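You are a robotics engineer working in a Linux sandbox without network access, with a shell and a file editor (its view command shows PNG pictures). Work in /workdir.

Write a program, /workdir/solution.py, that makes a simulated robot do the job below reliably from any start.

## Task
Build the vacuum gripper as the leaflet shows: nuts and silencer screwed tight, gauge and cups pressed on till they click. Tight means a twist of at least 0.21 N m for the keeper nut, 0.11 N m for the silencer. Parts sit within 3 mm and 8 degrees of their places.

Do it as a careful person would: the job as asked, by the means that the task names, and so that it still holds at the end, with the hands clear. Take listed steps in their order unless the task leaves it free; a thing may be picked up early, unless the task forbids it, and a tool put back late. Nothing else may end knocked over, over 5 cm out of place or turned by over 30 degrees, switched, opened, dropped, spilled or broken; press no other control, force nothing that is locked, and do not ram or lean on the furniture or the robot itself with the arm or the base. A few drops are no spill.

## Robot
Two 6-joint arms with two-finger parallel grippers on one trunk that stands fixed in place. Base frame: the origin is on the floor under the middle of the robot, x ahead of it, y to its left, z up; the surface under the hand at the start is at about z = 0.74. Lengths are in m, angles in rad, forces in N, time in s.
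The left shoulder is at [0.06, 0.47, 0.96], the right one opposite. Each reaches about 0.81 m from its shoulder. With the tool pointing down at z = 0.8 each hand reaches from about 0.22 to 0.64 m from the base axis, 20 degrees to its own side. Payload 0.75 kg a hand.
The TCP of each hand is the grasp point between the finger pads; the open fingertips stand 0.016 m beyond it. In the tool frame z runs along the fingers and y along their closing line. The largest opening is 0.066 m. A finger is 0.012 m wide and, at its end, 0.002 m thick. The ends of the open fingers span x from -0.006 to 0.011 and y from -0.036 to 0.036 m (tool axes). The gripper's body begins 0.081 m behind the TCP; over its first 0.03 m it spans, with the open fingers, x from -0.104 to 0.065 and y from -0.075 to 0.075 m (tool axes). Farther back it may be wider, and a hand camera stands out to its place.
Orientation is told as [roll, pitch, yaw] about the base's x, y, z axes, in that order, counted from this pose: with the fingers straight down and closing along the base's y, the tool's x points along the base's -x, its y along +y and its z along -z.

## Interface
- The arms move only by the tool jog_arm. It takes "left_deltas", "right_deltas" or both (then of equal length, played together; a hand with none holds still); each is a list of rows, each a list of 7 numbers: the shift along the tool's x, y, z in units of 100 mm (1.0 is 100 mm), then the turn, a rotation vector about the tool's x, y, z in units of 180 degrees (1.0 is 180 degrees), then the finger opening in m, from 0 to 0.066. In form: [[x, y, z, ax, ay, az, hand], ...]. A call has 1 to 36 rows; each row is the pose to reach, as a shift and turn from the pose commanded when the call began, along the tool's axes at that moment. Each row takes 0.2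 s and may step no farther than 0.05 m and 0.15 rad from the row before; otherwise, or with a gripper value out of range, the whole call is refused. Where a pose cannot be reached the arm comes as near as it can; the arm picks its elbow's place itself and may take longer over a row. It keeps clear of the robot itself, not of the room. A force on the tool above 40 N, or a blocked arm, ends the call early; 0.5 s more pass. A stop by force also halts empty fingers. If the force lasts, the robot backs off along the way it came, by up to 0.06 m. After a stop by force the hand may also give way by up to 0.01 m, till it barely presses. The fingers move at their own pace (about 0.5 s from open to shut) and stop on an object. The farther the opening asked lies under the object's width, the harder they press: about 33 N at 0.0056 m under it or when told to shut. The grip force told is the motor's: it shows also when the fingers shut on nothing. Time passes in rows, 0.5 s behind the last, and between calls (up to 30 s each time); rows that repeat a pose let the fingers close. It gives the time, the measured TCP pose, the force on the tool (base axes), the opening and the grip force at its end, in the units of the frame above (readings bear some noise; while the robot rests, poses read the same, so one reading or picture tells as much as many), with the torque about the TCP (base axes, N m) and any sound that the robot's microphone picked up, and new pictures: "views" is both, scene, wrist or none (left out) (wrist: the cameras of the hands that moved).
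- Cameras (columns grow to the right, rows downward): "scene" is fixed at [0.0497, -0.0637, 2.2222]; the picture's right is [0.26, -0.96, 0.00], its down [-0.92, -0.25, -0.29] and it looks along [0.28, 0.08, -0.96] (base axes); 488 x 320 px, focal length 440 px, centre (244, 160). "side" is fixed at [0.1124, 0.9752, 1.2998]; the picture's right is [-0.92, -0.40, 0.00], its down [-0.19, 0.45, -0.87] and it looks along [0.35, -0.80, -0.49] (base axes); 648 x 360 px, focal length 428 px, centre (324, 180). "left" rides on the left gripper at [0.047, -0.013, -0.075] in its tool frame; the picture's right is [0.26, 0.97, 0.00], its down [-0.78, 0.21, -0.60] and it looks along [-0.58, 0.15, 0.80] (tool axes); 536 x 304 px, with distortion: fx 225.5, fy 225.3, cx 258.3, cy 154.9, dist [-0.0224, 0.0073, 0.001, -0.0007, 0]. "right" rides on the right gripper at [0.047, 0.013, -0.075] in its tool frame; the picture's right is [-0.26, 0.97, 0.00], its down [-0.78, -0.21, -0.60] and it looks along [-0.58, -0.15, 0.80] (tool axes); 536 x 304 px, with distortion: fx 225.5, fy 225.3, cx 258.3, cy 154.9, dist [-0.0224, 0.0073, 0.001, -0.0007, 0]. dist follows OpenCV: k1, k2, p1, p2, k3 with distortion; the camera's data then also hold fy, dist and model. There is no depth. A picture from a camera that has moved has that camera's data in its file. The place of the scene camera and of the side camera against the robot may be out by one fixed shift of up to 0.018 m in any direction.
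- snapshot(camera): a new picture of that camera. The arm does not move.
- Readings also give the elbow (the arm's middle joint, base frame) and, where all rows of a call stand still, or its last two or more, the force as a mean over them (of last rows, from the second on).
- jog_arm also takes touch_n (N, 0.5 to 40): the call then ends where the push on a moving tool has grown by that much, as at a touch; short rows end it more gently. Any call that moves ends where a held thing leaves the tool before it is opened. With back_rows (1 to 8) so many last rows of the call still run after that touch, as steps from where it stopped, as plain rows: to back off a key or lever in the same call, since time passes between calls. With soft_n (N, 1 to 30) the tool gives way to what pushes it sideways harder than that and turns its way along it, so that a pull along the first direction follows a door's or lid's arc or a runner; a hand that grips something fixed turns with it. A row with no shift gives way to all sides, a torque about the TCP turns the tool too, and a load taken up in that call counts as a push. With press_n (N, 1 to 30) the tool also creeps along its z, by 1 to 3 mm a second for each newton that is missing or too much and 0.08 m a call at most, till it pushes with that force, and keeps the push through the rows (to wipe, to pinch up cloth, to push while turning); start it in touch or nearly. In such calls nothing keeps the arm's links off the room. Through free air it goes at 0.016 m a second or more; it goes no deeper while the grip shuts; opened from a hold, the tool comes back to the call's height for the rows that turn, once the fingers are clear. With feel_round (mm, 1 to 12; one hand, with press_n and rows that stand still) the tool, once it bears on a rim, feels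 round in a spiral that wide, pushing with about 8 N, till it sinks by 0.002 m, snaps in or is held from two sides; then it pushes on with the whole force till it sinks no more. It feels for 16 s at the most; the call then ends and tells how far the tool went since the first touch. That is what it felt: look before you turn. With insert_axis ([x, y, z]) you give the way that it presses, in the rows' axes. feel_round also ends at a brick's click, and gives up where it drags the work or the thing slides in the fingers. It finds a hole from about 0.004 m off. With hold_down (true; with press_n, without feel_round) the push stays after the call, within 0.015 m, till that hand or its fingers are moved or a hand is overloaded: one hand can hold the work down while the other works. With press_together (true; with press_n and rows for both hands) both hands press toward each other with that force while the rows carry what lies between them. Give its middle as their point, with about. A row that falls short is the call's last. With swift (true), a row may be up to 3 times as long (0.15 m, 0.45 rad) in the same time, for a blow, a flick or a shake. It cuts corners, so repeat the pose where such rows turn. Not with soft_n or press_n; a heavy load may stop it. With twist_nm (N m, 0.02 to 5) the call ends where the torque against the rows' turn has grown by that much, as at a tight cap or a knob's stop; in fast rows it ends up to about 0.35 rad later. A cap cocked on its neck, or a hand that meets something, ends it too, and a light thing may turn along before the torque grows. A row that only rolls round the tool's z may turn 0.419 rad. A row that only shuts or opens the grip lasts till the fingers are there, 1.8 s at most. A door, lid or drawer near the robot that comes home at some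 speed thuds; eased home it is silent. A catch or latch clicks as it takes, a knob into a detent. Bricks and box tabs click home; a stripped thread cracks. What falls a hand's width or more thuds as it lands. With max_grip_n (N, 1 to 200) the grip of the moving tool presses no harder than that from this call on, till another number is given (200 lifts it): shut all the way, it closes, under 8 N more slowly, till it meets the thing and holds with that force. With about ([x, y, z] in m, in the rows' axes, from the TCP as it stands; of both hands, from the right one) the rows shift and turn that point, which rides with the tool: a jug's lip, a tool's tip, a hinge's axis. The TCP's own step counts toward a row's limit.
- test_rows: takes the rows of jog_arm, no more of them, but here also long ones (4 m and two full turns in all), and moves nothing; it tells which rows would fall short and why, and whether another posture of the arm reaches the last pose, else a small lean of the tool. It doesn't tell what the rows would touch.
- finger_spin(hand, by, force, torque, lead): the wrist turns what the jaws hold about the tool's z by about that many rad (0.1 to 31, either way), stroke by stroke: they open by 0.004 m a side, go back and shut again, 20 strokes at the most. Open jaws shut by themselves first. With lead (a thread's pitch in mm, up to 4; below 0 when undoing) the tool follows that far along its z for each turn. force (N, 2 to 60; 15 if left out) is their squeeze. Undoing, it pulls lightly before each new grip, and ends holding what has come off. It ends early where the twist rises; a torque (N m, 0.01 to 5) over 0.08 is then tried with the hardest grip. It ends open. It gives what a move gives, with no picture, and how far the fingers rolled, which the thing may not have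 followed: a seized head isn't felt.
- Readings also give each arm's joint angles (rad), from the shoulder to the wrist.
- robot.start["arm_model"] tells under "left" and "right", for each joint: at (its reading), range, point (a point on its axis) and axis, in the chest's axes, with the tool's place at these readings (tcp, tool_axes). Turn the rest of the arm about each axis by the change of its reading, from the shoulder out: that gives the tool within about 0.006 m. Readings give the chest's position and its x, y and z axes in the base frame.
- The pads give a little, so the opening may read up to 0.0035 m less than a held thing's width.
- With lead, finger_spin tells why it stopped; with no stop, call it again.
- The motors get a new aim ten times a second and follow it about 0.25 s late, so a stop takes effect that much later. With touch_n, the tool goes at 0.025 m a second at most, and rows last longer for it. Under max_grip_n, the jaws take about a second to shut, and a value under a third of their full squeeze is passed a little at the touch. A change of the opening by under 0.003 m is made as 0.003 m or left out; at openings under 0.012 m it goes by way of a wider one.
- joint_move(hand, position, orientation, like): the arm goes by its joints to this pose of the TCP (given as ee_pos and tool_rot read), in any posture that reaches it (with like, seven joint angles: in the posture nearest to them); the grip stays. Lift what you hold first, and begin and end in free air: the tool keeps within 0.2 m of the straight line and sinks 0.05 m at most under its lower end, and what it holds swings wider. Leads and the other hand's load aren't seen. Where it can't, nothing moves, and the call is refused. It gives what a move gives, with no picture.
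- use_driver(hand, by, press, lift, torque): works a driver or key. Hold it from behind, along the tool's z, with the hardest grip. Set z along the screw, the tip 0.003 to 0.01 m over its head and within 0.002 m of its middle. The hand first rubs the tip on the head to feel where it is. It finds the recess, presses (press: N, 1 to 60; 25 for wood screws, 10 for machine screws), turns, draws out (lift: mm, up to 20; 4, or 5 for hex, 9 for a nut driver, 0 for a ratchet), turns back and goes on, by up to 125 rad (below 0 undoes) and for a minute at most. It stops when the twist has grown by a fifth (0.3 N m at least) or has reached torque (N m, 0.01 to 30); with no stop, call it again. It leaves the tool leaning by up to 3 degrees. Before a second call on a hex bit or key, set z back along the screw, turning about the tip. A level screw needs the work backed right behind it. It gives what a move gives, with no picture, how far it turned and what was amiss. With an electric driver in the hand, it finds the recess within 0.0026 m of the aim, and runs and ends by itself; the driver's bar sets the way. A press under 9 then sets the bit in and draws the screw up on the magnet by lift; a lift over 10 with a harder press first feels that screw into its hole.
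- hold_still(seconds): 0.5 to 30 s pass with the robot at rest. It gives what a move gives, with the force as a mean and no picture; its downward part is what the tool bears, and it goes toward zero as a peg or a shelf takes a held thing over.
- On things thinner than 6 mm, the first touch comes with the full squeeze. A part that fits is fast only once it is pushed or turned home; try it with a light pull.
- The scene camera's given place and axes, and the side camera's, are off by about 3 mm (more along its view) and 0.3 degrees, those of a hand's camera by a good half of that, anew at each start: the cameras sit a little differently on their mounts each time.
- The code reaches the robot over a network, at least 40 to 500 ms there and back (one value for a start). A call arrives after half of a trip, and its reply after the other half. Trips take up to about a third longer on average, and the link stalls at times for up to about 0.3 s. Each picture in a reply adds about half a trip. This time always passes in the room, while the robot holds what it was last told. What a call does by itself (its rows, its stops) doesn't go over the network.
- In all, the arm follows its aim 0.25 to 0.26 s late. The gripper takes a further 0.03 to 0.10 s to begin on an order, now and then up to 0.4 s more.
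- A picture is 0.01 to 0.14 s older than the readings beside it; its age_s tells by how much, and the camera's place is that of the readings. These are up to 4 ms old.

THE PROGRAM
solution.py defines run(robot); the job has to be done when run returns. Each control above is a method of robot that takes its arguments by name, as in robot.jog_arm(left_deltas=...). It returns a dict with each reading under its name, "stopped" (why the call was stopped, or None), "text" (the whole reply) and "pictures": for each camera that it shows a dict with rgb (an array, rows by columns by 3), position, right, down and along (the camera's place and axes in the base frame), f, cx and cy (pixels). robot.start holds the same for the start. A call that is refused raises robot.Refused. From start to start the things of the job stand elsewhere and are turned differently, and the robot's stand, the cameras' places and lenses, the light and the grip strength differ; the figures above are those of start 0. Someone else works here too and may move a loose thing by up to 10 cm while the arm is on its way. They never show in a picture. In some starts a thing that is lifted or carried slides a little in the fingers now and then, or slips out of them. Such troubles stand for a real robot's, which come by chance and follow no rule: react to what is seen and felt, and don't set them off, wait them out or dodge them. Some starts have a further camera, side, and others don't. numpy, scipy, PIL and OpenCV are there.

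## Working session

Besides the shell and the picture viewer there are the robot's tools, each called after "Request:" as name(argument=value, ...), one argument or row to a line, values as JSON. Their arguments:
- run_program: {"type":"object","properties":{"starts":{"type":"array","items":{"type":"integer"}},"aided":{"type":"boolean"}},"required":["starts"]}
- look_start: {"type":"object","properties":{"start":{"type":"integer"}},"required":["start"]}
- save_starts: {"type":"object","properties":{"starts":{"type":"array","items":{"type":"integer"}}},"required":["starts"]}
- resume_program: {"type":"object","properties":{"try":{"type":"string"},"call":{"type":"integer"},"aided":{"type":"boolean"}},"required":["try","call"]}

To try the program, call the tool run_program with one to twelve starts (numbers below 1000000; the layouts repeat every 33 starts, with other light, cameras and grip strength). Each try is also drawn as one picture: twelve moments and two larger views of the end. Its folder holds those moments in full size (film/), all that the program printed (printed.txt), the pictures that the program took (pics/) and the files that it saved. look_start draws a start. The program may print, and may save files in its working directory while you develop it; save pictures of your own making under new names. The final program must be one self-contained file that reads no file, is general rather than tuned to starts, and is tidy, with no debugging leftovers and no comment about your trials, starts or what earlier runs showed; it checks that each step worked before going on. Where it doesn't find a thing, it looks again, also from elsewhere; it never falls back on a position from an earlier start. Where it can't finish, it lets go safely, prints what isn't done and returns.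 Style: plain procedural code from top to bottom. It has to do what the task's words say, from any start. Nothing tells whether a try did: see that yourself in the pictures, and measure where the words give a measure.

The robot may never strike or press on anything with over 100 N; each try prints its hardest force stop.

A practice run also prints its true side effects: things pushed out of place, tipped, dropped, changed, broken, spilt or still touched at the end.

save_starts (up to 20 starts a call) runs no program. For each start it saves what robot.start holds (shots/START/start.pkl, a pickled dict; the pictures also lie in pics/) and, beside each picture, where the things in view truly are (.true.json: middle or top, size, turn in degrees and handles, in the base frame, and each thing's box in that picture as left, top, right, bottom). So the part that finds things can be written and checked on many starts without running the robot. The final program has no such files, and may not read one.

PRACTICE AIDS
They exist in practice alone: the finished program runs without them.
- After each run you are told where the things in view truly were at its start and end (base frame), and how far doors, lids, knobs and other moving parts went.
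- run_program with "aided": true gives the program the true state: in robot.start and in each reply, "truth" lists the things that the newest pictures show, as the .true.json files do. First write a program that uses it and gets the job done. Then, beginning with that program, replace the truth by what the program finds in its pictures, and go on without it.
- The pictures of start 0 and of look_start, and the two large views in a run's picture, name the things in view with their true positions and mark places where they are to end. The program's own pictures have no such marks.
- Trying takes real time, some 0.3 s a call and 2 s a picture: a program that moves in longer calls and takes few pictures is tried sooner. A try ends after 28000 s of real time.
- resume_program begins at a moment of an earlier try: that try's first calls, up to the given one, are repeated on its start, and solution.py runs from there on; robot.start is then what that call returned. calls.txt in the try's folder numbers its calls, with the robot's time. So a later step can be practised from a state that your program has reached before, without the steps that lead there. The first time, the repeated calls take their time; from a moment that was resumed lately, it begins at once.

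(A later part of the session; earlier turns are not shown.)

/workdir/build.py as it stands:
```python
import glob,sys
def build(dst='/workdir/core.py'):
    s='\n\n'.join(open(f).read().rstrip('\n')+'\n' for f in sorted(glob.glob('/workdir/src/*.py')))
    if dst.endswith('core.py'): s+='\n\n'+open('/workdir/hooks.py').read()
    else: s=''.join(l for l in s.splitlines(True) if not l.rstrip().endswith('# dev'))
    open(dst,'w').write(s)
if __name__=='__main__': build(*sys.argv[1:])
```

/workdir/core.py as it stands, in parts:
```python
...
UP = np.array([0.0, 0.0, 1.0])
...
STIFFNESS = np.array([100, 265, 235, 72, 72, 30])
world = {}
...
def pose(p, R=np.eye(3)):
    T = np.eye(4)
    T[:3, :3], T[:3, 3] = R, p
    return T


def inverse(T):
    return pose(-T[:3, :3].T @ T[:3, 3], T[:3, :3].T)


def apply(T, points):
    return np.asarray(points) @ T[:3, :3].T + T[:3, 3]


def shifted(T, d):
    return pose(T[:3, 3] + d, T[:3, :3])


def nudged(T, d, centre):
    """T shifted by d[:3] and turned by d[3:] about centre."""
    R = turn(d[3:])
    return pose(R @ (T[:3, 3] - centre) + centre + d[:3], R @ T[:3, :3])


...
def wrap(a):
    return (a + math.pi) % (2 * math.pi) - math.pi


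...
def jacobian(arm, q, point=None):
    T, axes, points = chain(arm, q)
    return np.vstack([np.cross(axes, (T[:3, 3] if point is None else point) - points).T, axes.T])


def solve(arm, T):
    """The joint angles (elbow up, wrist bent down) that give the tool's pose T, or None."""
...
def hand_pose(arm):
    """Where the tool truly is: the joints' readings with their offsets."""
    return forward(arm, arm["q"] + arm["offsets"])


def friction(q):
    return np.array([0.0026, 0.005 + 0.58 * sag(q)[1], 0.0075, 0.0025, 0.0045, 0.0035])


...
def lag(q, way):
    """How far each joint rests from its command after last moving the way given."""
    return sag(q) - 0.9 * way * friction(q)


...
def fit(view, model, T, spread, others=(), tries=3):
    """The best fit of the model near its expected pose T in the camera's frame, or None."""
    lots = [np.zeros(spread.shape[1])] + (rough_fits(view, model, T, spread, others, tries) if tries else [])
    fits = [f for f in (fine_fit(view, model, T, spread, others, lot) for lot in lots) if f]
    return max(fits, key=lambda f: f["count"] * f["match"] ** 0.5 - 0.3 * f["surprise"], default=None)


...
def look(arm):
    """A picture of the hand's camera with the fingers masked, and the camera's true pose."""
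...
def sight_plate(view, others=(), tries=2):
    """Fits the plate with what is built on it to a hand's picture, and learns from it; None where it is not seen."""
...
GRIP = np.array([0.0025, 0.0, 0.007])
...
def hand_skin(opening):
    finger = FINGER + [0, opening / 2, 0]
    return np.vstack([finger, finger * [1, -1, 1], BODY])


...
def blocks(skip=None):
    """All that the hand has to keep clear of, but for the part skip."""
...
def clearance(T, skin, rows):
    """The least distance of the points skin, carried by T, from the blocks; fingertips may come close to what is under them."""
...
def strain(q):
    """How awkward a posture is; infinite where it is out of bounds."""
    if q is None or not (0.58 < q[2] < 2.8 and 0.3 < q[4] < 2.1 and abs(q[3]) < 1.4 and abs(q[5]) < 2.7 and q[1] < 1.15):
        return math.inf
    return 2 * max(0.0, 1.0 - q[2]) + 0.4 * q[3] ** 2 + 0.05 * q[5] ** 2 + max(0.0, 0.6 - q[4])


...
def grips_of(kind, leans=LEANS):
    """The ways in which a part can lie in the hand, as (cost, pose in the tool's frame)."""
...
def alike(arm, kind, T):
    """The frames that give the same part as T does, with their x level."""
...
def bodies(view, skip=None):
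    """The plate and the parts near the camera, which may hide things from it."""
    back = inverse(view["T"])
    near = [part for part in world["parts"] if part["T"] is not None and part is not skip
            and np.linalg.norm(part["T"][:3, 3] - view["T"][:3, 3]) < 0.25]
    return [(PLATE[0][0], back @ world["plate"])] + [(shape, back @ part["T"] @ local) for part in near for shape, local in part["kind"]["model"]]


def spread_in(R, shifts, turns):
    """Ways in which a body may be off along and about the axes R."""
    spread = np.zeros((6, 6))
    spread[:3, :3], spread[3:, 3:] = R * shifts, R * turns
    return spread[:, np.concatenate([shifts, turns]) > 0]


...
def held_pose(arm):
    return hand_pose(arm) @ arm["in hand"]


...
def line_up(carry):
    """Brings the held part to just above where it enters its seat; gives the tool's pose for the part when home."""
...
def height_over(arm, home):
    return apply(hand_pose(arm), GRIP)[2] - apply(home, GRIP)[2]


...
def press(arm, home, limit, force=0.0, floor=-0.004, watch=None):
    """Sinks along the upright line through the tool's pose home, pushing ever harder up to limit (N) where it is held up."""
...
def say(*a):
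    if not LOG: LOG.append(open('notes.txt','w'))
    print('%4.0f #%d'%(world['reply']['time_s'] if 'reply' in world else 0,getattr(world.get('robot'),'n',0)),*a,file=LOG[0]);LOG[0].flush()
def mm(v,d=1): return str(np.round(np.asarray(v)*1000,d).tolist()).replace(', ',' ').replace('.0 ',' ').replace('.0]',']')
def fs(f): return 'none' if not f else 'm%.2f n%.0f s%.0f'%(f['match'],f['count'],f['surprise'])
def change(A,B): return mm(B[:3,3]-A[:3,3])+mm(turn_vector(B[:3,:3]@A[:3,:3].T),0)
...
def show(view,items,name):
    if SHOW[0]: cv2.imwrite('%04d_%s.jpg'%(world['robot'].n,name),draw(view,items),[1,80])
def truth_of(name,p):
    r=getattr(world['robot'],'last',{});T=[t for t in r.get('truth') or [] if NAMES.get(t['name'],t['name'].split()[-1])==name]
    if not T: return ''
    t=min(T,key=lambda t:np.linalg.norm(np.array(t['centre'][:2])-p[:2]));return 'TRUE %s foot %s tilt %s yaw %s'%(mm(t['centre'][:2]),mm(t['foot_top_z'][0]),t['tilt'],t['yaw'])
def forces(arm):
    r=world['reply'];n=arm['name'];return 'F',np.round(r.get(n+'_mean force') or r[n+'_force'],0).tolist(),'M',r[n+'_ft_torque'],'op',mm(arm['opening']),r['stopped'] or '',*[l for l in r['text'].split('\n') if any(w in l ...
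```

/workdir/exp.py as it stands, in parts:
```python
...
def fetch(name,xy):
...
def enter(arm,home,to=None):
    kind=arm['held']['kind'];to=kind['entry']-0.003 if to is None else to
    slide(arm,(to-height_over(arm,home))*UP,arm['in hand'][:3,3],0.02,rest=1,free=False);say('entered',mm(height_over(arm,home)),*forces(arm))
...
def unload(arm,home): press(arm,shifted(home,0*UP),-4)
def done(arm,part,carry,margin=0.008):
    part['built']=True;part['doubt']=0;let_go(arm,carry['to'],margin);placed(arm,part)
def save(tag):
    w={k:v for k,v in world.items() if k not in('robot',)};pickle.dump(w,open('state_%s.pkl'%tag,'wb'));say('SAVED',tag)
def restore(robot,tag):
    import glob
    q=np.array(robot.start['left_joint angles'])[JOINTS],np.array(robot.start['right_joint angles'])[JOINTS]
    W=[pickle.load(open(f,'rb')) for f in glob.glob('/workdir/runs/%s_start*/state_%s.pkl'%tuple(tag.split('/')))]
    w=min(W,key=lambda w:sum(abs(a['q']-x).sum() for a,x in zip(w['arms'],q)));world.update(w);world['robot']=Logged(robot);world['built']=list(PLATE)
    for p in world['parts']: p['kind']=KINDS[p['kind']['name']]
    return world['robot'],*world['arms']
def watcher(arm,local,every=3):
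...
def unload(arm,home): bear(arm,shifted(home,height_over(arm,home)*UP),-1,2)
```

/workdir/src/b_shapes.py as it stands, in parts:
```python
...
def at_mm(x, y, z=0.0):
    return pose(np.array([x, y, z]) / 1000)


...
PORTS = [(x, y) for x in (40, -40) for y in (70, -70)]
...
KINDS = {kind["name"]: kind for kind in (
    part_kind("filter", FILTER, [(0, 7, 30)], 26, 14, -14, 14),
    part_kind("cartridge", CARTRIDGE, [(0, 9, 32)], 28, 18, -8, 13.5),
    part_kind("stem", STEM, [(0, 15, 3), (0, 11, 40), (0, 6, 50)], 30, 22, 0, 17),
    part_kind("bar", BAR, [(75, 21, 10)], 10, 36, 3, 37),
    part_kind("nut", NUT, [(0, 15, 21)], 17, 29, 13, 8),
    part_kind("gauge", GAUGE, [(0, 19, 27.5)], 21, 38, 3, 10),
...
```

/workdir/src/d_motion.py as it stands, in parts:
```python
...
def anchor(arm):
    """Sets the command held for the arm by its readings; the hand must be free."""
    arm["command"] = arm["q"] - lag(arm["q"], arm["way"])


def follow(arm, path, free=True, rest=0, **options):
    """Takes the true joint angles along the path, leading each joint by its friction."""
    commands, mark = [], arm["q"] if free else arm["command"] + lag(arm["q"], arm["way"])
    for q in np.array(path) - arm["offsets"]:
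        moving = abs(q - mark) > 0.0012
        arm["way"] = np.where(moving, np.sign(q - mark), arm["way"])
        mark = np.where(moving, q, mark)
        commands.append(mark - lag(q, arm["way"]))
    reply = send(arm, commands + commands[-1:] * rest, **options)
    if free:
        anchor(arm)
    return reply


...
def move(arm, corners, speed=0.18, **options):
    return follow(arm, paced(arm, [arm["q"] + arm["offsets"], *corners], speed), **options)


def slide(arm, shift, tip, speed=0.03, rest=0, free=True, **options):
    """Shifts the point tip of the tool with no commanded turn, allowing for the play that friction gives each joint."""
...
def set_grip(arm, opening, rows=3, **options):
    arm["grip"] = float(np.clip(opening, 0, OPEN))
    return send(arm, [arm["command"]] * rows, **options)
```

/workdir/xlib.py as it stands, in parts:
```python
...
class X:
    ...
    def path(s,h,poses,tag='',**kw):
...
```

```bash
cd /workdir; cut -c1-200 runs/015_start0/notes.txt | grep -v "^ *[0-9]* #[0-9]*   held" | head -75
```

```text
  43 #1 PLAN cartridge (0, -118) left True 1.21 lean 30 from [497 405] to [487 -25]
  56 #4 take cartridge m0.71 n65 s2 miss [4.8 -7.1 -45.3] turn 4.0
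  59 #6 take cartridge m0.77 n94 s1 miss [-0.5 -1 -18] turn 18.0
  62 #8 take cartridge m0.74 n93 s0 miss [0.3 -0.7 0] turn 20.0
  64 #9 closed 16.4
  73 #13 offer m0.73 n149 s1 miss [-1.8 0.1 -35.2] turn [0 9 0] TRUE [486 -17] foot 814.0 tilt 1 yaw -123.0
  76 #15 offer m0.75 n145 s4 miss [0.1 -0.5 -22.2] turn [1 11 0] TRUE [485 -17] foot 800.0 tilt 1 yaw -123.0
  78 #17 offer m0.75 n144 s1 miss [0.3 0.1 -15.7] turn [-4 6 0] TRUE [484 -18] foot 794.0 tilt 1 yaw -123.0
  81 #18 entered 11.7 F [-8.0, 12.0, 2.0] M [0.03, 0.09, -0.03] op 16.4 
  82 #19 press 2.0 h 9.5 trim [-0 0] d [0.4 0.3 -0][-3 1 2] F [8.0, -10.0, 2.0] M [0.2, 0.05, 0.03] op 16.4 
  83 #20 press 1.3 h 9.6 trim [-0.2 -0.1] d [0.3 0.1 -0][-4 -0 -1] F [-9.0, 12.0, 4.0] M [-0.12, -0.04, -0.01] op 16.4 
  84 #21 press 2.9 h 9.6 trim [-0.4 -0.1] d [-0.3 -0.5 -0][-3 -1 -1] F [-2.0, 4.0, 7.0] M [-0.12, -0.06, -0.01] op 16.4 
  84 #22    cam-read m0.74 n142 s0 [0.3 0.1 0.4] [1 0 2] held m0.76 n56 s0 [-0.1 0 0.2][1 1 -0] [-0 -0.4 1.5] TRUE [485 -18] foot 788.0 tilt 1 yaw -123.0
  86 #23 press 4.7 h 9.9 trim [-0.3 0.1] d [0.2 -0.2 -0][-5 1 -0] F [2.0, -4.0, 7.0] M [0.12, 0.05, 0.02] op 16.4 
  87 #24 press 6.7 h 8.5 trim [-0.4 0.2] d [0.2 0.5 -0][-4 0 1] F [4.0, -4.0, 7.0] M [-0.18, -0.08, -0.01] op 16.4 
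  88 #25 press 6.8 h 8.4 trim [-0.5 -0] d [0.5 0.6 -0][-2 -1 1] F [-3.0, 5.0, 8.0] M [-0.18, -0.14, -0.04] op 16.4 
  88 #26    cam-read m0.75 n142 s1 [-0.5 -0.5 0.4] [1 2 -1] held m0.78 n56 s0 [-0.4 0.1 0.6][1 -6 -0] [0.2 -0.1 0.1] TRUE [485 -18] foot 786.0 tilt 1 yaw -123.0
  90 #27 press 8.9 h 7.9 trim [-0.7 -0.3] d [0.1 -0.1 -0][-1 -2 1] F [-4.0, 7.0, 10.0] M [-0.28, -0.15, -0.02] op 16.4 
  91 #28 press 9.9 h 7.1 trim [-0.8 -0.3] d [-0.4 0.2 -0][2 -2 -4] F [6.0, -7.0, 12.0] M [0.13, 0.0, 0.03] op 16.4 
  92 #29 press 10.6 h 6.5 trim [-0.6 -0.4] d [0.1 0.3 0][-1 1 -3] F [-3.0, 4.0, 12.0] M [0.07, -0.03, 0.03] op 16.4 
  92 #30    cam-read m0.74 n143 s0 [-0.1 -0.2 0.2] [1 2 2] held m0.85 n43 s0 [-0.2 0.1 0.2][1 -2 -0] [-0 0.1 -1.8] TRUE [485 -18] foot 784.0 tilt 1 yaw -123.0
  94 #31 press 11.5 h 5.7 trim [-0.7 -0.6] d [0.2 -0.2 0][-2 3 -2] F [-4.0, 6.0, 12.0] M [-0.29, -0.18, -0.02] op 16.4 
  95 #32 press 12.2 h 3.7 trim [-0.8 -0.5] d [0.5 0.7 0][1 1 0] F [9.0, -9.0, 14.0] M [-0.02, 0.08, 0.07] op 16.4 
  96 #33 press 11.7 h 3.8 trim [-1 -0.8] d [-0.3 -0.3 0][-0 0 -1] F [8.0, -8.0, 14.0] M [0.05, 0.08, 0.05] op 16.4 
  96 #34    cam-read m0.73 n137 s0 [0.2 0.4 -0.3] [4 2 0] held m0.83 n36 s0 [0.1 0 -0.1][1 3 -0] [-0.4 0.4 -4.9] TRUE [485 -18] foot 781.0 tilt 1 yaw -123.0
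  98 #35 press 14.4 h 2.1 trim [-0.9 -0.7] d [-0.5 0.2 -0][-1 -2 -2] F [11.0, -12.0, 15.0] M [0.04, 0.06, 0.03] op 16.4 
  99 #36 press 14.2 h 1.6 trim [-0.6 -0.8] d [-0.1 -0.2 -0][1 -1 -2] F [-1.0, 4.0, 14.0] M [-0.43, -0.33, -0.03] op 16.4 
 101 #37 press 15.2 h -0.7 trim [-0.6 -0.6] d [0.4 0.7 -0][-2 -1 0] F [5.0, -4.0, 14.0] M [-0.31, -0.31, -0.01] op 16.4 
 101 #38    cam-read m0.73 n127 s1 [-0.5 -0.5 0.1] [1 3 -2] held m0.78 n30 s0 [0 0.1 -0.1][-1 -1 0] [-0.4 0.5 -8.9] TRUE [484 -17] foot 777.0 tilt 1 yaw -123.0
 103 #39 press 14.4 h -0.6 trim [-0.8 -1] d [0.3 0.3 0][-1 1 -1] F [-2.0, 4.0, 14.0] M [-0.36, -0.28, -0.03] op 16.4 
 104 #40 press 17.4 h -2.1 trim [-0.9 -1.2] d [0.1 1 0][2 3 0] F [-3.0, 5.0, 17.0] M [-0.46, -0.11, -0.11] op 16.4 
 105 #41 press 17.4 h -2.0 trim [-0.9 -1.7] d [0.3 0.8 0][4 5 1] F [-5.0, 9.0, 18.0] M [-0.42, -0.13, -0.05] op 16.4 
 105 #42    cam-read m0.70 n121 s1 [-0.4 -0.6 0.7] [0 1 -1] held m0.78 n28 s0 [-0 0.1 -0.1][-1 -4 0] [-0.4 0.5 -9.6] TRUE [484 -17] foot 776.0 tilt 1 yaw -123.0
 107 #43 press 20.6 h -2.0 trim [-1.1 -2.1] d [0.4 0.8 0][4 5 3] F [1.0, 0.0, 23.0] M [-0.15, 0.08, -0.06] op 16.4 
 108 #44 press 24.2 h -2.0 trim [-1.2 -2.5] d [0.4 0.8 0][4 5 3] F [4.0, -2.0, 26.0] M [-0.15, 0.14, -0.07] op 16.4 
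 109 #45 press 28.1 h -1.2 trim [-1.4 -2.9] d [0.6 0.9 0][3 3 3] F [4.0, -1.0, 30.0] M [-0.32, -0.03, -0.1] op 16.4 
 109 #46    cam-read m0.72 n124 s1 [-0.8 -0.7 -0.1] [1 5 -2] held m0.76 n28 s0 [0 0.2 -0.1][-3 -3 0] [-0.5 0.7 -9.6] TRUE [484 -17] foot 776.0 tilt 1 yaw -123.0
 112 #48    cam-read m0.72 n123 s1 [-0.1 -0.1 0.9] [2 1 1] held m0.78 n28 s0 [-0.1 0.1 0][-0 -4 0] [-0.3 0.3 -9.8] TRUE [484 -17] foot 776.0 tilt 1 yaw -123.0
 116 #51 PLACED cartridge m0.75 n147 s3 m0.83 n70 s1 [0.3 -118.2 -10.1] [-8 5] TRUE [484 -17] foot 776.0 tilt 1 yaw -123.0
 116 #51 PLAN filter (40, 70) left True 0.67 lean 5 from [456 509] to [527 164]
 123 #53 take filter m0.78 n66 s3 miss [4.7 -6.9 -45.6] turn 5.0
 126 #55 take filter m0.81 n80 s0 miss [-1.2 1 -17.6] turn 11.0
 128 #57 take filter m0.84 n94 s0 miss [0.3 0.4 0.8] turn 2.0
 130 #58 closed 12.6
 137 #62 offer m0.82 n38 s2 miss [-0.2 1.9 -34.4] turn [3 6 0] TRUE [525 169] foot 807.0 tilt 1 yaw -42.0
 140 #64 offer m0.86 n34 s1 miss [0.1 -0.5 -21.8] turn [3 7 0] TRUE [525 171] foot 794.0 tilt 1 yaw -41.0
 142 #66 offer m0.84 n34 s1 miss [0.5 -0.5 -16.5] turn [-0 3 0] TRUE [524 171] foot 789.0 tilt 0 yaw -42.0
 144 #68 offer m0.84 n35 s1 miss [-0.5 0.7 -17.9] turn [-2 1 0] TRUE [525 170] foot 790.0 tilt 0 yaw -42.0
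 146 #70 offer m0.84 n35 s0 miss [-0.2 -0.3 -17] turn [-2 -1 -0] TRUE [525 171] foot 789.0 tilt 0 yaw -42.0
 148 #71 entered 11.3 F [4.0, -3.0, 5.0] M [0.07, 0.19, 0.02] op 12.6 
 149 #72 press 2.0 h 11.2 trim [0 -0.2] d [-0.1 0.4 0][-0 0 -0] F [-10.0, 7.0, 4.0] M [-0.15, -0.17, -0.02] op 12.6 
 150 #73 press 3.7 h 9.4 trim [0 -0.4] d [0.7 -0.1 -0][1 1 -0] F [-11.0, 8.0, 4.0] M [-0.13, -0.08, 0.01] op 12.6 
 151 #74 press 3.3 h 9.4 trim [-0.3 -0.4] d [0.7 -0.1 -0][1 1 -0] F [3.0, -3.0, -2.0] M [-0.09, -0.26, -0.02] op 12.6 
 151 #75    cam-read m0.81 n31 s1 [-0.1 -0.3 0.3] [-3 3 5] held m0.85 n17 s0 [0.3 0.1 -0.2][-2 10 0] [0.4 -0.1 -4.1] TRUE [525 170] foot 782.0 tilt 0 yaw -42.0
 153 #76 press 5.2 h 8.8 trim [-0.7 -0.4] d [0.2 0.3 0][-3 -4 -0] F [12.0, -8.0, 3.0] M [0.14, 0.13, -0.03] op 12.6 
 154 #77 press 6.1 h 6.8 trim [-0.8 -0.5] d [-0.4 0.7 -0][2 3 -0] F [-8.0, 5.0, 6.0] M [-0.17, -0.24, -0.01] op 12.6 
 155 #78 press 5.6 h 7.4 trim [-0.6 -0.8] d [0.1 0.3 -0][1 1 -0] F [-4.0, 2.0, 10.0] M [0.05, 0.16, 0.02] op 12.6 
 155 #79    cam-read m0.70 n24 s0 [0 -0.6 0.2] [-3 0 1] held m0.80 n15 s0 [-0.2 -0 -0.1][0 -5 -0] [0.4 -0.4 -6.2] TRUE [524 170] foot 780.0 tilt 0 yaw -42.0
 157 #80 press 7.7 h 5.0 trim [-0.6 -1] d [-0.7 -0.2 0][-0 -2 -2] F [8.0, -4.0, 11.0] M [0.06, 0.19, 0.04] op 12.6 
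 158 #81 press 6.7 h 4.7 trim [-0.2 -0.9] d [-0.5 -0.4 -0][3 3 -1] F [-6.0, 4.0, 10.0] M [0.09, 0.01, 0.04] op 12.6 
 159 #82 press 7.9 h 2.8 trim [0 -0.7] d [0 0.4 0][-0 0 -0] F [6.0, -3.0, 12.0] M [0.11, 0.2, 0.0] op 12.6 
 159 #83    cam-read m0.64 n19 s0 [-0.5 -0.5 -0.4] [-2 3 1] held m0.83 n16 s0 [-0.5 0 -0.2][-0 -18 0] [0.1 -0.4 -11.2] TRUE [525 170] foot 775.0 tilt 0 yaw -42.0
 161 #84 press 7.5 h 1.7 trim [0 -0.9] d [0.7 -0 -0][3 5 -0] F [-3.0, 3.0, 10.0] M [0.13, 0.25, 0.02] op 12.6 
 162 #85 press 8.0 h 0.3 trim [-0.3 -0.9] d [0.4 0.1 -0][3 4 -0] F [13.0, -8.0, 2.0] M [0.07, -0.04, 0.02] op 12.6 
 163 #86 press 8.1 h 1.5 trim [-0.5 -1] d [0.6 -0 -0][2 3 -0] F [9.0, -6.0, 0.0] M [0.15, 0.09, 0.03] op 12.6 
 163 #87    cam-read m0.65 n19 s1 [-0.8 -0.4 -0.7] [-2 4 1] held m0.84 n16 s0 [-0.4 0 -0.2][-0 -14 0] [0.2 -0.6 -12.9] TRUE [525 170] foot 773.0 tilt 0 yaw -42.0
 165 #88 press 10.4 h 0.9 trim [-0.8 -1] d [-0.1 0.5 0][-2 -2 -0] F [15.0, -8.0, 4.0] M [0.1, 0.1, 0.03] op 12.6 
 166 #89 press 11.3 h 0.4 trim [-0.8 -1.2] d [0.2 0.3 0][-2 -2 -0] F [-4.0, 4.0, 13.0] M [-0.05, -0.01, 0.01] op 12.6 
 168 #90 press 12.3 h -0.5 trim [-0.8 -1.3] d [0 0.4 -0][4 7 -0] F [-6.0, 5.0, 14.0] M [-0.09, -0.08, 0.05] op 12.6 
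 168 #91    cam-read m0.65 n19 s0 [-0.2 -0.3 -0.2] [-2 1 1] held m0.86 n16 s0 [-0.5 0 -0.2][-0 -16 0] [0.2 0 -14.4] TRUE [525 170] foot 772.0 tilt 0 yaw -42.0
 170 #92 press 12.9 h 0.3 trim [-0.8 -1.5] d [0.1 0.3 -0][2 3 -0] F [13.0, -8.0, 7.0] M [0.24, 0.21, -0.03] op 12.6 
 171 #93 press 15.7 h -0.5 trim [-0.9 -1.7] d [-0.3 0.6 -0][0 1 1] F [1.0, 1.0, 16.0] M [-0.2, -0.22, 0.01] op 12.6 
 172 #94 press 16.4 h 0.1 trim [-0.7 -2] d [0.1 0.3 -0][1 2 1] F [-8.0, 8.0, 18.0] M [-0.18, -0.11, 0.02] op 12.6 
 172 #95    cam-read m0.68 n20 s0 [-0.5 -0.3 -0.5] [-2 3 0] held m0.85 n16 s0 [-0.6 0 -0.2][-0 -22 0] [0.2 -0.3 -14.1] TRUE [525 170] foot 772.0 tilt 0 yaw -42.0
 174 #96 press 19.5 h 0.1 trim [-0.8 -2.2] d [0.1 0.3 -0][1 2 1] F [-4.0, 4.0, 21.0] M [-0.08, -0.01, -0.03] op 12.6 
```

```bash
cd /workdir; sed -i 's/28, 18, -8, 13.5)/28, 18, -10, 15.5)/' src/b_shapes.py; tail -3 runs/015_start0/notes.txt | cut -c1-200; tail -2 runs/015_start0/calls.txt
cat > solution.py <<'E'
import sys;sys.path.insert(0,'/workdir')
from exp import *
def run(robot):
    R,L,Rt=restore(robot,'015/three')
    for name,xy in [('filter',p) for p in PORTS[2:]]+[('stem',p) for p in PORTS]+[('bar',(40,0)),('bar',(-40,0))]:
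        part,carry=fetch(name,xy)
        if not part: continue
        arm=carry['arm'];home=line_up(carry);enter(arm,home)
        if name!='filter':
            enter(arm,home,0.002)
        press(arm,home,24 if name=='filter' else 8,2,-0.004)
        unload(arm,home);done(arm,part,carry)
    save('bars')
E
python build.py; python -c "import exp"
```

```text
 245 #154    cam-read m0.70 n185 s1 [0.2 0.2 0.4] [2 1 4] held m0.88 n11 s1 [-1.7 0 0.2][-0 -55 0] [0.2 -0.5 -13.3] TRUE [524 31] foot 773.0 tilt 4 yaw 85.0
 250 #157 PLACED filter m0.69 n135 s3 m0.74 n53 s0 [39.3 -69.6 -12.9] [-3 7] TRUE [524 31] foot 773.0 tilt 4 yaw 85.0
 250 #157 SAVED three
173 249.5 s jog_arm
174 249.8 s snapshot
```

```bash
cd /workdir; tail -36 runs/015_start0/notes.txt | cut -c1-190 | sed 's/ M \[[^]]*\]//'
```

```text
 209 #121   held m0.89 n45 s0 | m0.90 n46 s0  [0.1 0 -0.2][-0 1 0] [0.1 0 -0.3][-0 2 0]
 209 #121 offer m0.74 n190 s2 miss [1 0.1 -15.9] turn [4 3 0] TRUE [524 30] foot 788.0 tilt 1 yaw 87.0
 211 #123   held m0.88 n44 s0 | m0.88 n44 s0  [-0.1 -0.1 0][-0 0 0] [-0.1 -0.1 0.2][-0 5 0]
 211 #123 offer m0.73 n184 s1 miss [-0.2 0.1 -17.1] turn [-1 1 -0] TRUE [525 30] foot 789.0 tilt 0 yaw 87.0
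 214 #124 entered 11.8 F [-12.0, 13.0, 4.0] op 12.6 
 215 #125 press 2.0 h 11.3 trim [-0 -0] d [0.2 -0.1 -0][-2 -1 2] F [13.0, -12.0, -0.0] op 12.6 
 216 #126 press 3.0 h 10.7 trim [-0.1 0] d [0 0.2 -0][-4 -3 2] F [1.0, 1.0, 5.0] op 12.6 
 217 #127 press 3.9 h 10.7 trim [-0.2 -0.1] d [0.3 -0.1 -0][-5 -4 2] F [-4.0, 5.0, 5.0] op 12.6 
 217 #128    cam-read m0.71 n192 s1 [-0.6 0.2 -0.8] [3 4 2] held m0.91 n27 s0 [0 0 0][-1 1 0] [-0.3 0.1 -4.1] TRUE [524 31] foot 782.0 tilt 1 yaw 87.0
 219 #129 press 5.7 h 10.5 trim [-0.3 -0] d [-0.2 -0.4 -0][-2 -2 1] F [-6.0, 9.0, 7.0] op 12.6 
 220 #130 press 7.0 h 10.5 trim [-0.2 0.2] d [0.2 0 -0][-2 -2 2] F [5.0, -4.0, 10.0] op 12.6 
 221 #131 press 9.2 h 9.8 trim [-0.4 0.2] d [-0.4 0.1 -0][0 -2 0] F [7.0, -6.0, 11.0] op 12.6 
 221 #132    cam-read m0.69 n185 s0 [-0 -0.1 -0.4] [2 3 3] held m0.90 n24 s0 [0 0 -0.1][-1 -0 0] [-0.5 0.2 -4.6] TRUE [524 31] foot 781.0 tilt 1 yaw 87.0
 224 #133 press 10.0 h 8.0 trim [-0.2 0.1] d [-0.1 0.2 0][-0 0 -0] F [-0.0, -0.0, 10.0] op 12.6 
 224 #134 press 9.7 h 8.0 trim [-0.1 0] d [-0.4 -0 0][-1 1 0] F [2.0, -1.0, 12.0] op 12.6 
 226 #135 press 12.2 h 5.7 trim [0.1 0] d [-0.9 0.2 -0][-0 0 0] F [2.0, -3.0, 14.0] op 12.6 
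 226 #136    cam-read m0.69 n190 s0 [0.4 -0.1 0.2] [1 1 3] held m0.94 n20 s0 [-0.1 0.1 -0.1][-1 -9 0] [-0.5 0.2 -8] TRUE [524 31] foot 778.0 tilt 1 yaw 87.0
 228 #137 press 11.4 h 5.9 trim [0.5 -0] d [0 -0 -0][-1 -1 -0] F [-6.0, 6.0, 14.0] op 12.6 
 229 #138 press 14.0 h 5.8 trim [0.5 -0] d [-0.1 0.1 -0][-1 -1 -0] F [-6.0, 5.0, 15.0] op 12.6 
 230 #139 press 16.9 h 6.4 trim [0.5 -0.1] d [0.2 0.1 -0][-2 0 4] F [2.0, -3.0, 17.0] op 12.3 
 230 #140    cam-read m0.70 n194 s2 [-0.6 0 -1.3] [4 5 2] held m0.96 n20 s0 [-0.1 0.1 -0.2][-1 -10 0] [-0.6 0.2 -8.7] TRUE [524 31] foot 777.0 tilt 1 yaw 87.0
 232 #141 press 20.0 h 3.7 trim [0.5 -0.1] d [-0.5 0.8 0][3 4 1] F [-1.0, 0.0, 17.0] op 12.6 
 233 #142 press 19.0 h 2.0 trim [0.7 -0.5] d [-0.3 0.6 0][3 3 1] F [-0.0, 1.0, 18.0] op 12.6 
 234 #143 press 18.9 h 0.8 trim [0.9 -0.8] d [-0.6 0.8 0][4 4 1] F [-1.0, 1.0, 18.0] op 12.6 
 234 #144    cam-read m0.71 n187 s1 [-0.3 -0.3 -0.3] [2 3 2] held m0.88 n11 s1 [-1.7 -0 0.2][-0 -56 0] [0.1 -0.5 -13.1] TRUE [524 31] foot 773.0 tilt 4 yaw 85.0
 236 #145 press 19.1 h 1.2 trim [1.2 -1.2] d [-0.3 0.3 0][2 4 1] F [-4.0, 5.0, 20.0] op 12.6 
 237 #146 press 22.6 h 0.4 trim [1.4 -1.4] d [-0.5 0.6 0][4 6 1] F [-5.0, 6.0, 20.0] op 12.6 
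 238 #147 press 23.2 h 1.2 trim [1.7 -1.7] d [-0.1 0.2 0][8 9 2] F [-10.0, 12.0, 24.0] op 12.6 
 238 #148    cam-read m0.70 n185 s1 [-0.6 0.2 -1.1] [4 4 2] held m0.93 n12 s1 [-1.8 -0 0.2][-0 -57 0] [0.1 -0.4 -13.4] TRUE [524 31] foot 773.0 tilt 3 yaw 85.0
 240 #149 press 27.1 h 0.6 trim [1.8 -1.8] d [-0.2 0.4 0][8 9 1] F [4.0, -4.0, 37.0] op 12.6 
 242 #150 press 28.0 h -0.1 trim [1.9 -2.1] d [-0.5 0.8 0][9 10 2] F [-3.0, 3.0, 35.0] op 12.6 
 243 #151 press 28.8 h -0.1 trim [2.2 -2.5] d [-0.5 0.8 0][9 10 2] F [-2.0, 3.0, 37.0] op 12.6 
 243 #152    cam-read m0.70 n184 s1 [-0.2 -0.4 0.2] [1 2 2] held m0.93 n12 s1 [-1.8 -0 0.2][-0 -60 0] [0.1 -0.5 -13.5] TRUE [524 31] foot 773.0 tilt 3 yaw 85.0
 245 #154    cam-read m0.70 n185 s1 [0.2 0.2 0.4] [2 1 4] held m0.88 n11 s1 [-1.7 0 0.2][-0 -55 0] [0.2 -0.5 -13.3] TRUE [524 31] foot 773.0 tilt 4 yaw 85.0
 250 #157 PLACED filter m0.69 n135 s3 m0.74 n53 s0 [39.3 -69.6 -12.9] [-3 7] TRUE [524 31] foot 773.0 tilt 4 yaw 85.0
 250 #157 SAVED three
```

Request:
resume_program(
  try="015_start0",
  call=174,
  aided=true,
)

```text
start 0: the program ran to its end; ended at 742 s after 309 calls; force stops 0; side effects: none; picture: runs/016_start0/film.png
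truly, at the start (base frame, m): bronze filter middle [0.628, 0.326, 0.755], turned 137.0 degrees; cup stem middle [0.276, 0.515, 0.765], turned -95.0 degrees; bronze filter middle [0.464, 0.302, 0.755], turned -126.0 degrees; cup stem middle [0.57, 0.592, 0.765], turned 141.0 degrees; bronze filter middle [0.332, 0.14, 0.755], turned -10.0 degrees; cup stem middle [0.392, 0.415, 0.765], turned -36.0 degrees; bronze filter middle [0.456, 0.509, 0.755], turned -3.0 degrees; cup stem middle [0.319, 0.08, 0.765], turned 104.0 degrees; keeper bar middle [0.418, -0.158, 0.745], turned 83.0 degrees; keeper bar middle [0.315, -0.249, 0.745], turned 85.0 degrees; ejector cartridge middle [0.497, 0.405, 0.756], turned 8.0 degrees; bellows cup middle [0.6, 0.092, 0.758], turned -62.0 degrees; bellows cup middle [0.667, -0.318, 0.758], turned 82.0 degrees; bellows cup middle [0.38, -0.397, 0.758], turned 1.0 degrees; bellows cup middle [0.527, -0.261, 0.758], turned -42.0 degrees; keeper nut middle [0.508, -0.102, 0.75], turned 4.0 degrees
truly, at the end (base frame, m): bronze filter middle [0.525, 0.03, 0.788], turned 85.0 degrees; cup stem middle [0.445, 0.03, 0.811], turned 94.0 degrees; bronze filter middle [0.445, 0.17, 0.787], turned -92.0 degrees; cup stem middle [0.524, 0.17, 0.811], turned 92.0 degrees; cup stem middle [0.444, 0.17, 0.811], turned -54.0 degrees; bronze filter middle [0.525, 0.17, 0.787], turned -42.0 degrees; cup stem middle [0.525, 0.03, 0.811], turned 7.0 degrees; keeper bar middle [0.445, 0.099, 0.795], turned 90.0 degrees; keeper bar middle [0.524, 0.1, 0.795], turned 90.0 degrees; ejector cartridge middle [0.484, -0.017, 0.792], turned -123.0 degrees; bellows cup middle [0.6, 0.092, 0.758], turned -62.0 degrees; bellows cup middle [0.667, -0.318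, 0.758], turned 82.0 degrees; bellows cup middle [0.38, -0.397, 0.758], turned 1.0 degrees; bellows cup middle [0.527, -0.261, 0.758], turned -42.0 degrees; keeper nut middle [0.508, -0.102, 0.75], turned 4.0 degrees; keeper nut middle [0.444, -0.29, 0.75], turned 174.0 degrees
```

```bash
cd /workdir; grep "PLACED\|PLAN\|entered\|SLID\|set down\|stands" runs/016_start0/notes.txt | cut -c1-170 | sed 's/ M \[[^]]*\]//'; tail -9 runs/016_start0/notes.txt | cut -c1-170; tail -1 runs/016_start0/calls.txt; ls runs/016_start0 | tail -8
```

```text
 250 #1 PLAN filter (-40, 70) left True 0.68 lean 0 from [464 302] to [448 164]
 282 #23 entered 11.8 F [3.0, -1.0, 5.0] op 12.6 
 307 #47 PLACED filter m0.69 n92 s1 m0.74 n45 s0 [-40.2 70.3 -14.4] [8 -0] TRUE [445 171] foot 772.0 tilt 0 yaw -92.0
 307 #47 PLAN filter (-40, -70) left True 1.28 lean 15 from [332 140] to [447 24]
 342 #69 entered 12.9 F [-8.0, 9.0, 1.0] op 12.6 
 365 #91 PLACED filter m0.74 n115 s1 m0.75 n50 s0 [-40.1 -70.2 -13.8] [-0 -2] TRUE [444 30] foot 772.0 tilt 0 yaw -107.0
 365 #91 PLAN stem (40, 70) left True 0.28 lean 5 from [570 592] to [529 163]
 398 #109 entered 17.5 F [2.0, -1.0, 3.0] op 20.3 
 400 #110 entered 0.8 F [3.0, -3.0, 8.0] op 20.3 
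 409 #119 PLACED stem m0.98 n22 s1 m0.78 n151 s1 [40.4 70.7 -0.2] [-4 4] TRUE [525 171] foot 786.0 tilt 0 yaw 94.0
 409 #119 PLAN stem (40, -70) left True 0.92 lean 30 from [319 80] to [528 23]
 446 #141 entered 14.2 F [4.0, -2.0, 4.0] op 20.3 
 448 #142 entered 1.9 F [-1.0, 1.0, 2.0] op 20.3 
 460 #153 PLACED stem m0.81 n48 s2 m0.82 n147 s2 [40.2 -71.3 -0.5] [-7 6] TRUE [524 30] foot 786.0 tilt 0 yaw 8.0
 460 #153 PLAN stem (-40, 70) left True 0.28 lean 0 from [392 415] to [449 164]
 492 #173 entered 15.1 F [2.0, -1.0, 2.0] op 20.3 
 493 #174 entered 0.8 F [2.0, -0.0, 3.0] op 20.3 
 502 #182 PLACED stem m0.82 n59 s2 m0.80 n131 s0 [-40.2 70.4 -0.5] [-1 2] TRUE [444 170] foot 786.0 tilt 0 yaw -54.0
 502 #182 PLAN stem (-40, -70) left True 0.72 lean 15 from [276 515] to [447 24]
 547 #208 entered 17.8 F [3.0, -3.0, 3.0] op 20.3 
 549 #209 entered 0.6 F [1.0, -2.0, 8.0] op 20.3 
 557 #217 PLACED stem m0.78 n127 s1 m0.75 n151 s1 [-40.4 -70 -0.1] [-4 8] TRUE [444 31] foot 786.0 tilt 0 yaw 95.0
 557 #217 PLAN bar (40, 0) right False 1.17 lean 0 from [315 -249] to [306 -100]
 595 #233 set down [306.1 -97.4 741.5] F [-5.0, -7.0, 7.0] op 35.3 
 598 #236 stands m0.93 n139 s2
 598 #236 PLAN bar (40, 0) left True 1.64 lean 25 from [306 -97] to [528 93]
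 639 #255 entered 35.0 F [-12.0, 8.0, -1.0] op 35.7 
 642 #256 entered 3.6 F [3.0, -1.0, 2.0] op 35.7 
 653 #266 PLACED bar m0.76 n106 s2 m0.84 n93 s1 [39.6 0.4 4.1] [2 4] TRUE [524 100] foot 790.0 tilt 0 yaw 90.0
 653 #266 PLAN bar (-40, 0) right False 1.1 lean 0 from [418 -158] to [326 0]
 688 #280 set down [327.7 1.9 741.6] F [-6.0, -11.0, 4.0] op 35.3 
 691 #283 stands m0.89 n132 s2
 691 #283 PLAN bar (-40, 0) left True 1.02 lean 0 from [328 2] to [448 94]
 729 #300 entered 34.1 F [-2.0, 1.0, 1.0] op 35.3 
 732 #301 entered 3.5 F [2.0, -1.0, 2.0] op 35.3 
 741 #310 PLACED bar m0.83 n142 s2 m0.93 n105 s1 [-39.9 -0.6 4.6] [1 -4] TRUE [445 99] foot 790.0 tilt 0 yaw 90.0
 729 #300 entered 34.1 F [-2.0, 1.0, 1.0] M [0.18, 0.22, 0.03] op 35.3 
 732 #301 entered 3.5 F [2.0, -1.0, 2.0] M [0.16, 0.2, 0.02] op 35.3 
 733 #302 press 2.0 h 1.5 trim [-0.6 0.2] d [0.1 0.2 -0][1 1 4] F [13.0, -10.0, -1.0] M [0.35, 0.18, 0.1] op 35.3 
 734 #303 press 1.5 h 2.0 trim [-0.6 0] d [0.2 0.2 0][-1 -1 2] F [2.0, -2.0, 3.0] M [0.22, -0.02, 0.1] op 35.3 
 735 #304 press 3.2 h 1.5 trim [-0.7 -0.1] d [0 0.3 0][-1 -1 2] F [6.0, -5.0, 13.0] M [0.45, 0.42, 0.0] op 35.3 
 736 #305 press 4.1 h 1.5 trim [-0.7 -0.2] d [0 0.3 0][-1 -1 2] F [0.0, 1.0, 13.0] M [0.4, 0.23, 0.03] op 35.3 
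 737 #306 press 6.1 h 2.0 trim [-0.7 -0.4] d [0.5 -0.1 0][-2 -2 -0] F [-7.0, 10.0, 10.0] M [-0.28, 0.0, 0.01] op 35.3 
 741 #310 PLACED bar m0.83 n142 s2 m0.93 n105 s1 [-39.9 -0.6 4.6] [1 -4] TRUE [445 99] foot 790.0 tilt 0 yaw 90.0
 741 #310 SAVED bars
483 741.7 s snapshot
film
film.png
log.pkl
notes.txt
pics
printed.txt
solution.py
state_bars.pkl
```

```bash
cd /workdir; sed -i 's/10, 36, 3, 37)/10, 36, 4, 36)/; s/17, 29, 13, 8)/17, 29, 14, 7)/' src/b_shapes.py
python - <<'E'
s=open('/workdir/src/d_motion.py').read()
s=s.replace('''def follow(arm, path, free=True, rest=0, **options):
    """Takes the true joint angles along the path, leading each joint by its friction."""
    commands, mark = [], arm["q"] if free else arm["command"] + lag(arm["q"], arm["way"])
''','''def follow(arm, path, free=True, rest=0, push=0.0, **options):
    """Takes the true joint angles along the path, leading each joint by its friction and bearing down by push (N)."""
    commands, mark = [], arm["q"]
''').replace("commands.append(mark - lag(q, arm[\"way\"]))","commands.append(mark - lag(q, arm[\"way\"]) - push * jacobian(arm, q)[2] / STIFFNESS)")
open('/workdir/src/d_motion.py','w').write(s)
E
cat > src/h_screw.py <<'E'
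# ------------------------------------------------------------------ screwing

def arcs_of(arm, kind, seat, grips, rows):
    """For each grip, by its number, the widest turn that the hand can give a part on its seat, and the part's frame where it begins."""
    skin, arcs = hand_skin(kind["width"] + 0.016), {}
    frames = alike(arm, kind, seat)[::-1]
    for number, (_, grip) in enumerate(grips):
        run = 0
        for k, frame in enumerate(frames):
            tool = frame @ inverse(grip)
            q = solve(arm, tool)
            run = run + 1 if strain(q) < math.inf and q[2] > 0.7 and q[4] > 0.45 and clearance(tool, skin, rows) > 0.005 else 0
            if run > 2 and (run - 1) * math.radians(10) > arcs.get(number, (0,))[0]:
                arcs[number] = (run - 1) * math.radians(10), frames[k + 1 - run]
    return arcs


def swing(arm, T, axis, angle, sink=0.0, pace=0.12, **options):
    """Turns the tool from T about the upright through axis while it sinks."""
    n = int(abs(angle) / pace) + 2
    steps = np.minimum(np.minimum(np.arange(n) + 0.6, n - np.arange(n) - 0.4), 1)
    path = [solve(arm, nudged(T, s * np.array([0, 0, -sink, 0, 0, angle]), axis)) for s in np.cumsum(steps) / steps.sum()]
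    return follow(arm, [q for q in path if q is not None] or [arm["q"] + arm["offsets"]], **options)
E
cat > solution.py <<'E'
import sys;sys.path.insert(0,'/workdir')
from exp import *
def yaw(T): return math.atan2(T[1,0],T[0,0])
def run(robot):
    R,L,Rt=restore(robot,'016/bars')
    xy=(40,0);kind=KINDS['nut'];part,carry=fetch('nut',xy);arm=carry['arm'];seat=world['plate']@at_mm(*xy,14)
    grips=grips_of(kind);arcs=arcs_of(arm,kind,seat,grips,blocks(part));say({n*5:round(math.degrees(a[0])) for n,a in arcs.items()})
    n=min(range(len(grips)),key=lambda n:abs(grips[n][1]-carry['grip']).sum());arc,carry['to']=arcs.get(n,(0.3,carry['to']))
    home=line_up(carry);enter(arm,home,0.007)
    w=watcher(arm,np.array([*xy,0])/1000,1);press(arm,home,5,1,-0.012);w();save('nut')
    axis=(home@arm['in hand'])[:3,3];T=shifted(home,height_over(arm,home)*UP)
    r=swing(arm,T,axis,-arc,0,0.08,free=False,push=5,twist_nm=0.3);say('first',round(arc,2),mm(height_over(arm,home)),*forces(arm));w();say(r['text'][:600])
    n=max(arcs,key=lambda n:arcs[n][0]);arc,frame=arcs[n];arc=min(arc,2.6);h=held_pose(arm)[2,3]
    for k in range(14):
        set_grip(arm,kind['width']+0.016);anchor(arm)
        start=pose([*axis[:2],h],frame[:3,:3])@inverse(grips[n][1])
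        if k==0: move(arm,[solve(arm,nudged(start,np.array([0,0,0,0,0,-arc]),axis))],0.08)
        swing(arm,nudged(start,np.array([0,0,0,0,0,-arc]),axis),axis,arc)
        miss=apply(start,GRIP)-apply(hand_pose(arm),GRIP)
        if np.linalg.norm(miss)>0.0015: slide(arm,miss,GRIP,rest=1)
        v=look(arm);f=sight_plate(v,bodies(v)[1:]);g=fit(v,kind['model'],inverse(v['T'])@pose([*axis[:2],h]),spread_in(v['T'][:3,:3].T,[0.001,0.001,0.002],[0.02,0.02,0]))
        show(v,[(kind['model'],g['T'])],'nut');W=inverse(world['plate'])@v['T']@g['T'];say('SEEN',fs(f),fs(g),mm(W[:3,3]),mm(W[:2,2],0),truth_of('nut',axis),'miss',mm(miss))
        h=(v['T']@g['T'])[2,3];set_grip(arm,0,4);T=hand_pose(arm)
        r=swing(arm,T,axis,-arc,0.0004*arc,0.1,free=False,push=3,twist_nm=0.3)
        E=hand_pose(arm);a=wrap(yaw(E)-yaw(T));say('turned %.2f of %.2f'%(a,arc),change(nudged(T,np.array([0,0,0,0,0,a]),axis),E),*forces(arm))
        if r['stopped']: say(r['text'][:900]);break
    save('screwed')
E
python build.py; python -c "import exp"
```

```text
(no output)
```

Request:
resume_program(
  try="016_start0",
  call=483,
  aided=true,
)

```text
start 0: the program ran to its end; ended at 1090 s after 133 calls; force stops 1, the hardest at 60 N; side effects: manifold is still touched; picture: runs/017_start0/film.png
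truly, at the start (base frame, m): bronze filter middle [0.628, 0.326, 0.755], turned 137.0 degrees; cup stem middle [0.276, 0.515, 0.765], turned -95.0 degrees; bronze filter middle [0.464, 0.302, 0.755], turned -126.0 degrees; cup stem middle [0.57, 0.592, 0.765], turned 141.0 degrees; bronze filter middle [0.332, 0.14, 0.755], turned -10.0 degrees; cup stem middle [0.392, 0.415, 0.765], turned -36.0 degrees; bronze filter middle [0.456, 0.509, 0.755], turned -3.0 degrees; cup stem middle [0.319, 0.08, 0.765], turned 104.0 degrees; keeper bar middle [0.418, -0.158, 0.745], turned 83.0 degrees; keeper bar middle [0.315, -0.249, 0.745], turned 85.0 degrees; ejector cartridge middle [0.497, 0.405, 0.756], turned 8.0 degrees; bellows cup middle [0.6, 0.092, 0.758], turned -62.0 degrees; bellows cup middle [0.667, -0.318, 0.758], turned 82.0 degrees; bellows cup middle [0.38, -0.397, 0.758], turned 1.0 degrees; bellows cup middle [0.527, -0.261, 0.758], turned -42.0 degrees; keeper nut middle [0.508, -0.102, 0.75], turned 4.0 degrees
truly, at the end (base frame, m): bronze filter middle [0.526, 0.03, 0.788], turned 85.0 degrees; cup stem middle [0.446, 0.029, 0.811], turned 94.0 degrees; bronze filter middle [0.445, 0.17, 0.787], turned -92.0 degrees; cup stem middle [0.525, 0.17, 0.811], turned 92.0 degrees; bronze filter middle [0.445, 0.03, 0.787], turned -107.0 degrees; cup stem middle [0.445, 0.169, 0.811], turned -54.0 degrees; bronze filter middle [0.525, 0.17, 0.787], turned -42.0 degrees; cup stem middle [0.526, 0.029, 0.811], turned 7.0 degrees; keeper bar middle [0.445, 0.099, 0.795], turned 90.0 degrees; keeper bar middle [0.525, 0.099, 0.795], turned 90.0 degrees; ejector cartridge middle [0.485, -0.018, 0.792], turned -123.0 degrees; bellows cup middle [0.6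, 0.092, 0.758], turned -62.0 degrees; bellows cup middle [0.667, -0.318, 0.758], turned 82.0 degrees; bellows cup middle [0.38, -0.397, 0.758], turned 1.0 degrees; bellows cup middle [0.527, -0.261, 0.758], turned -42.0 degrees; keeper nut middle [0.508, -0.102, 0.75], turned 4.0 degrees
```

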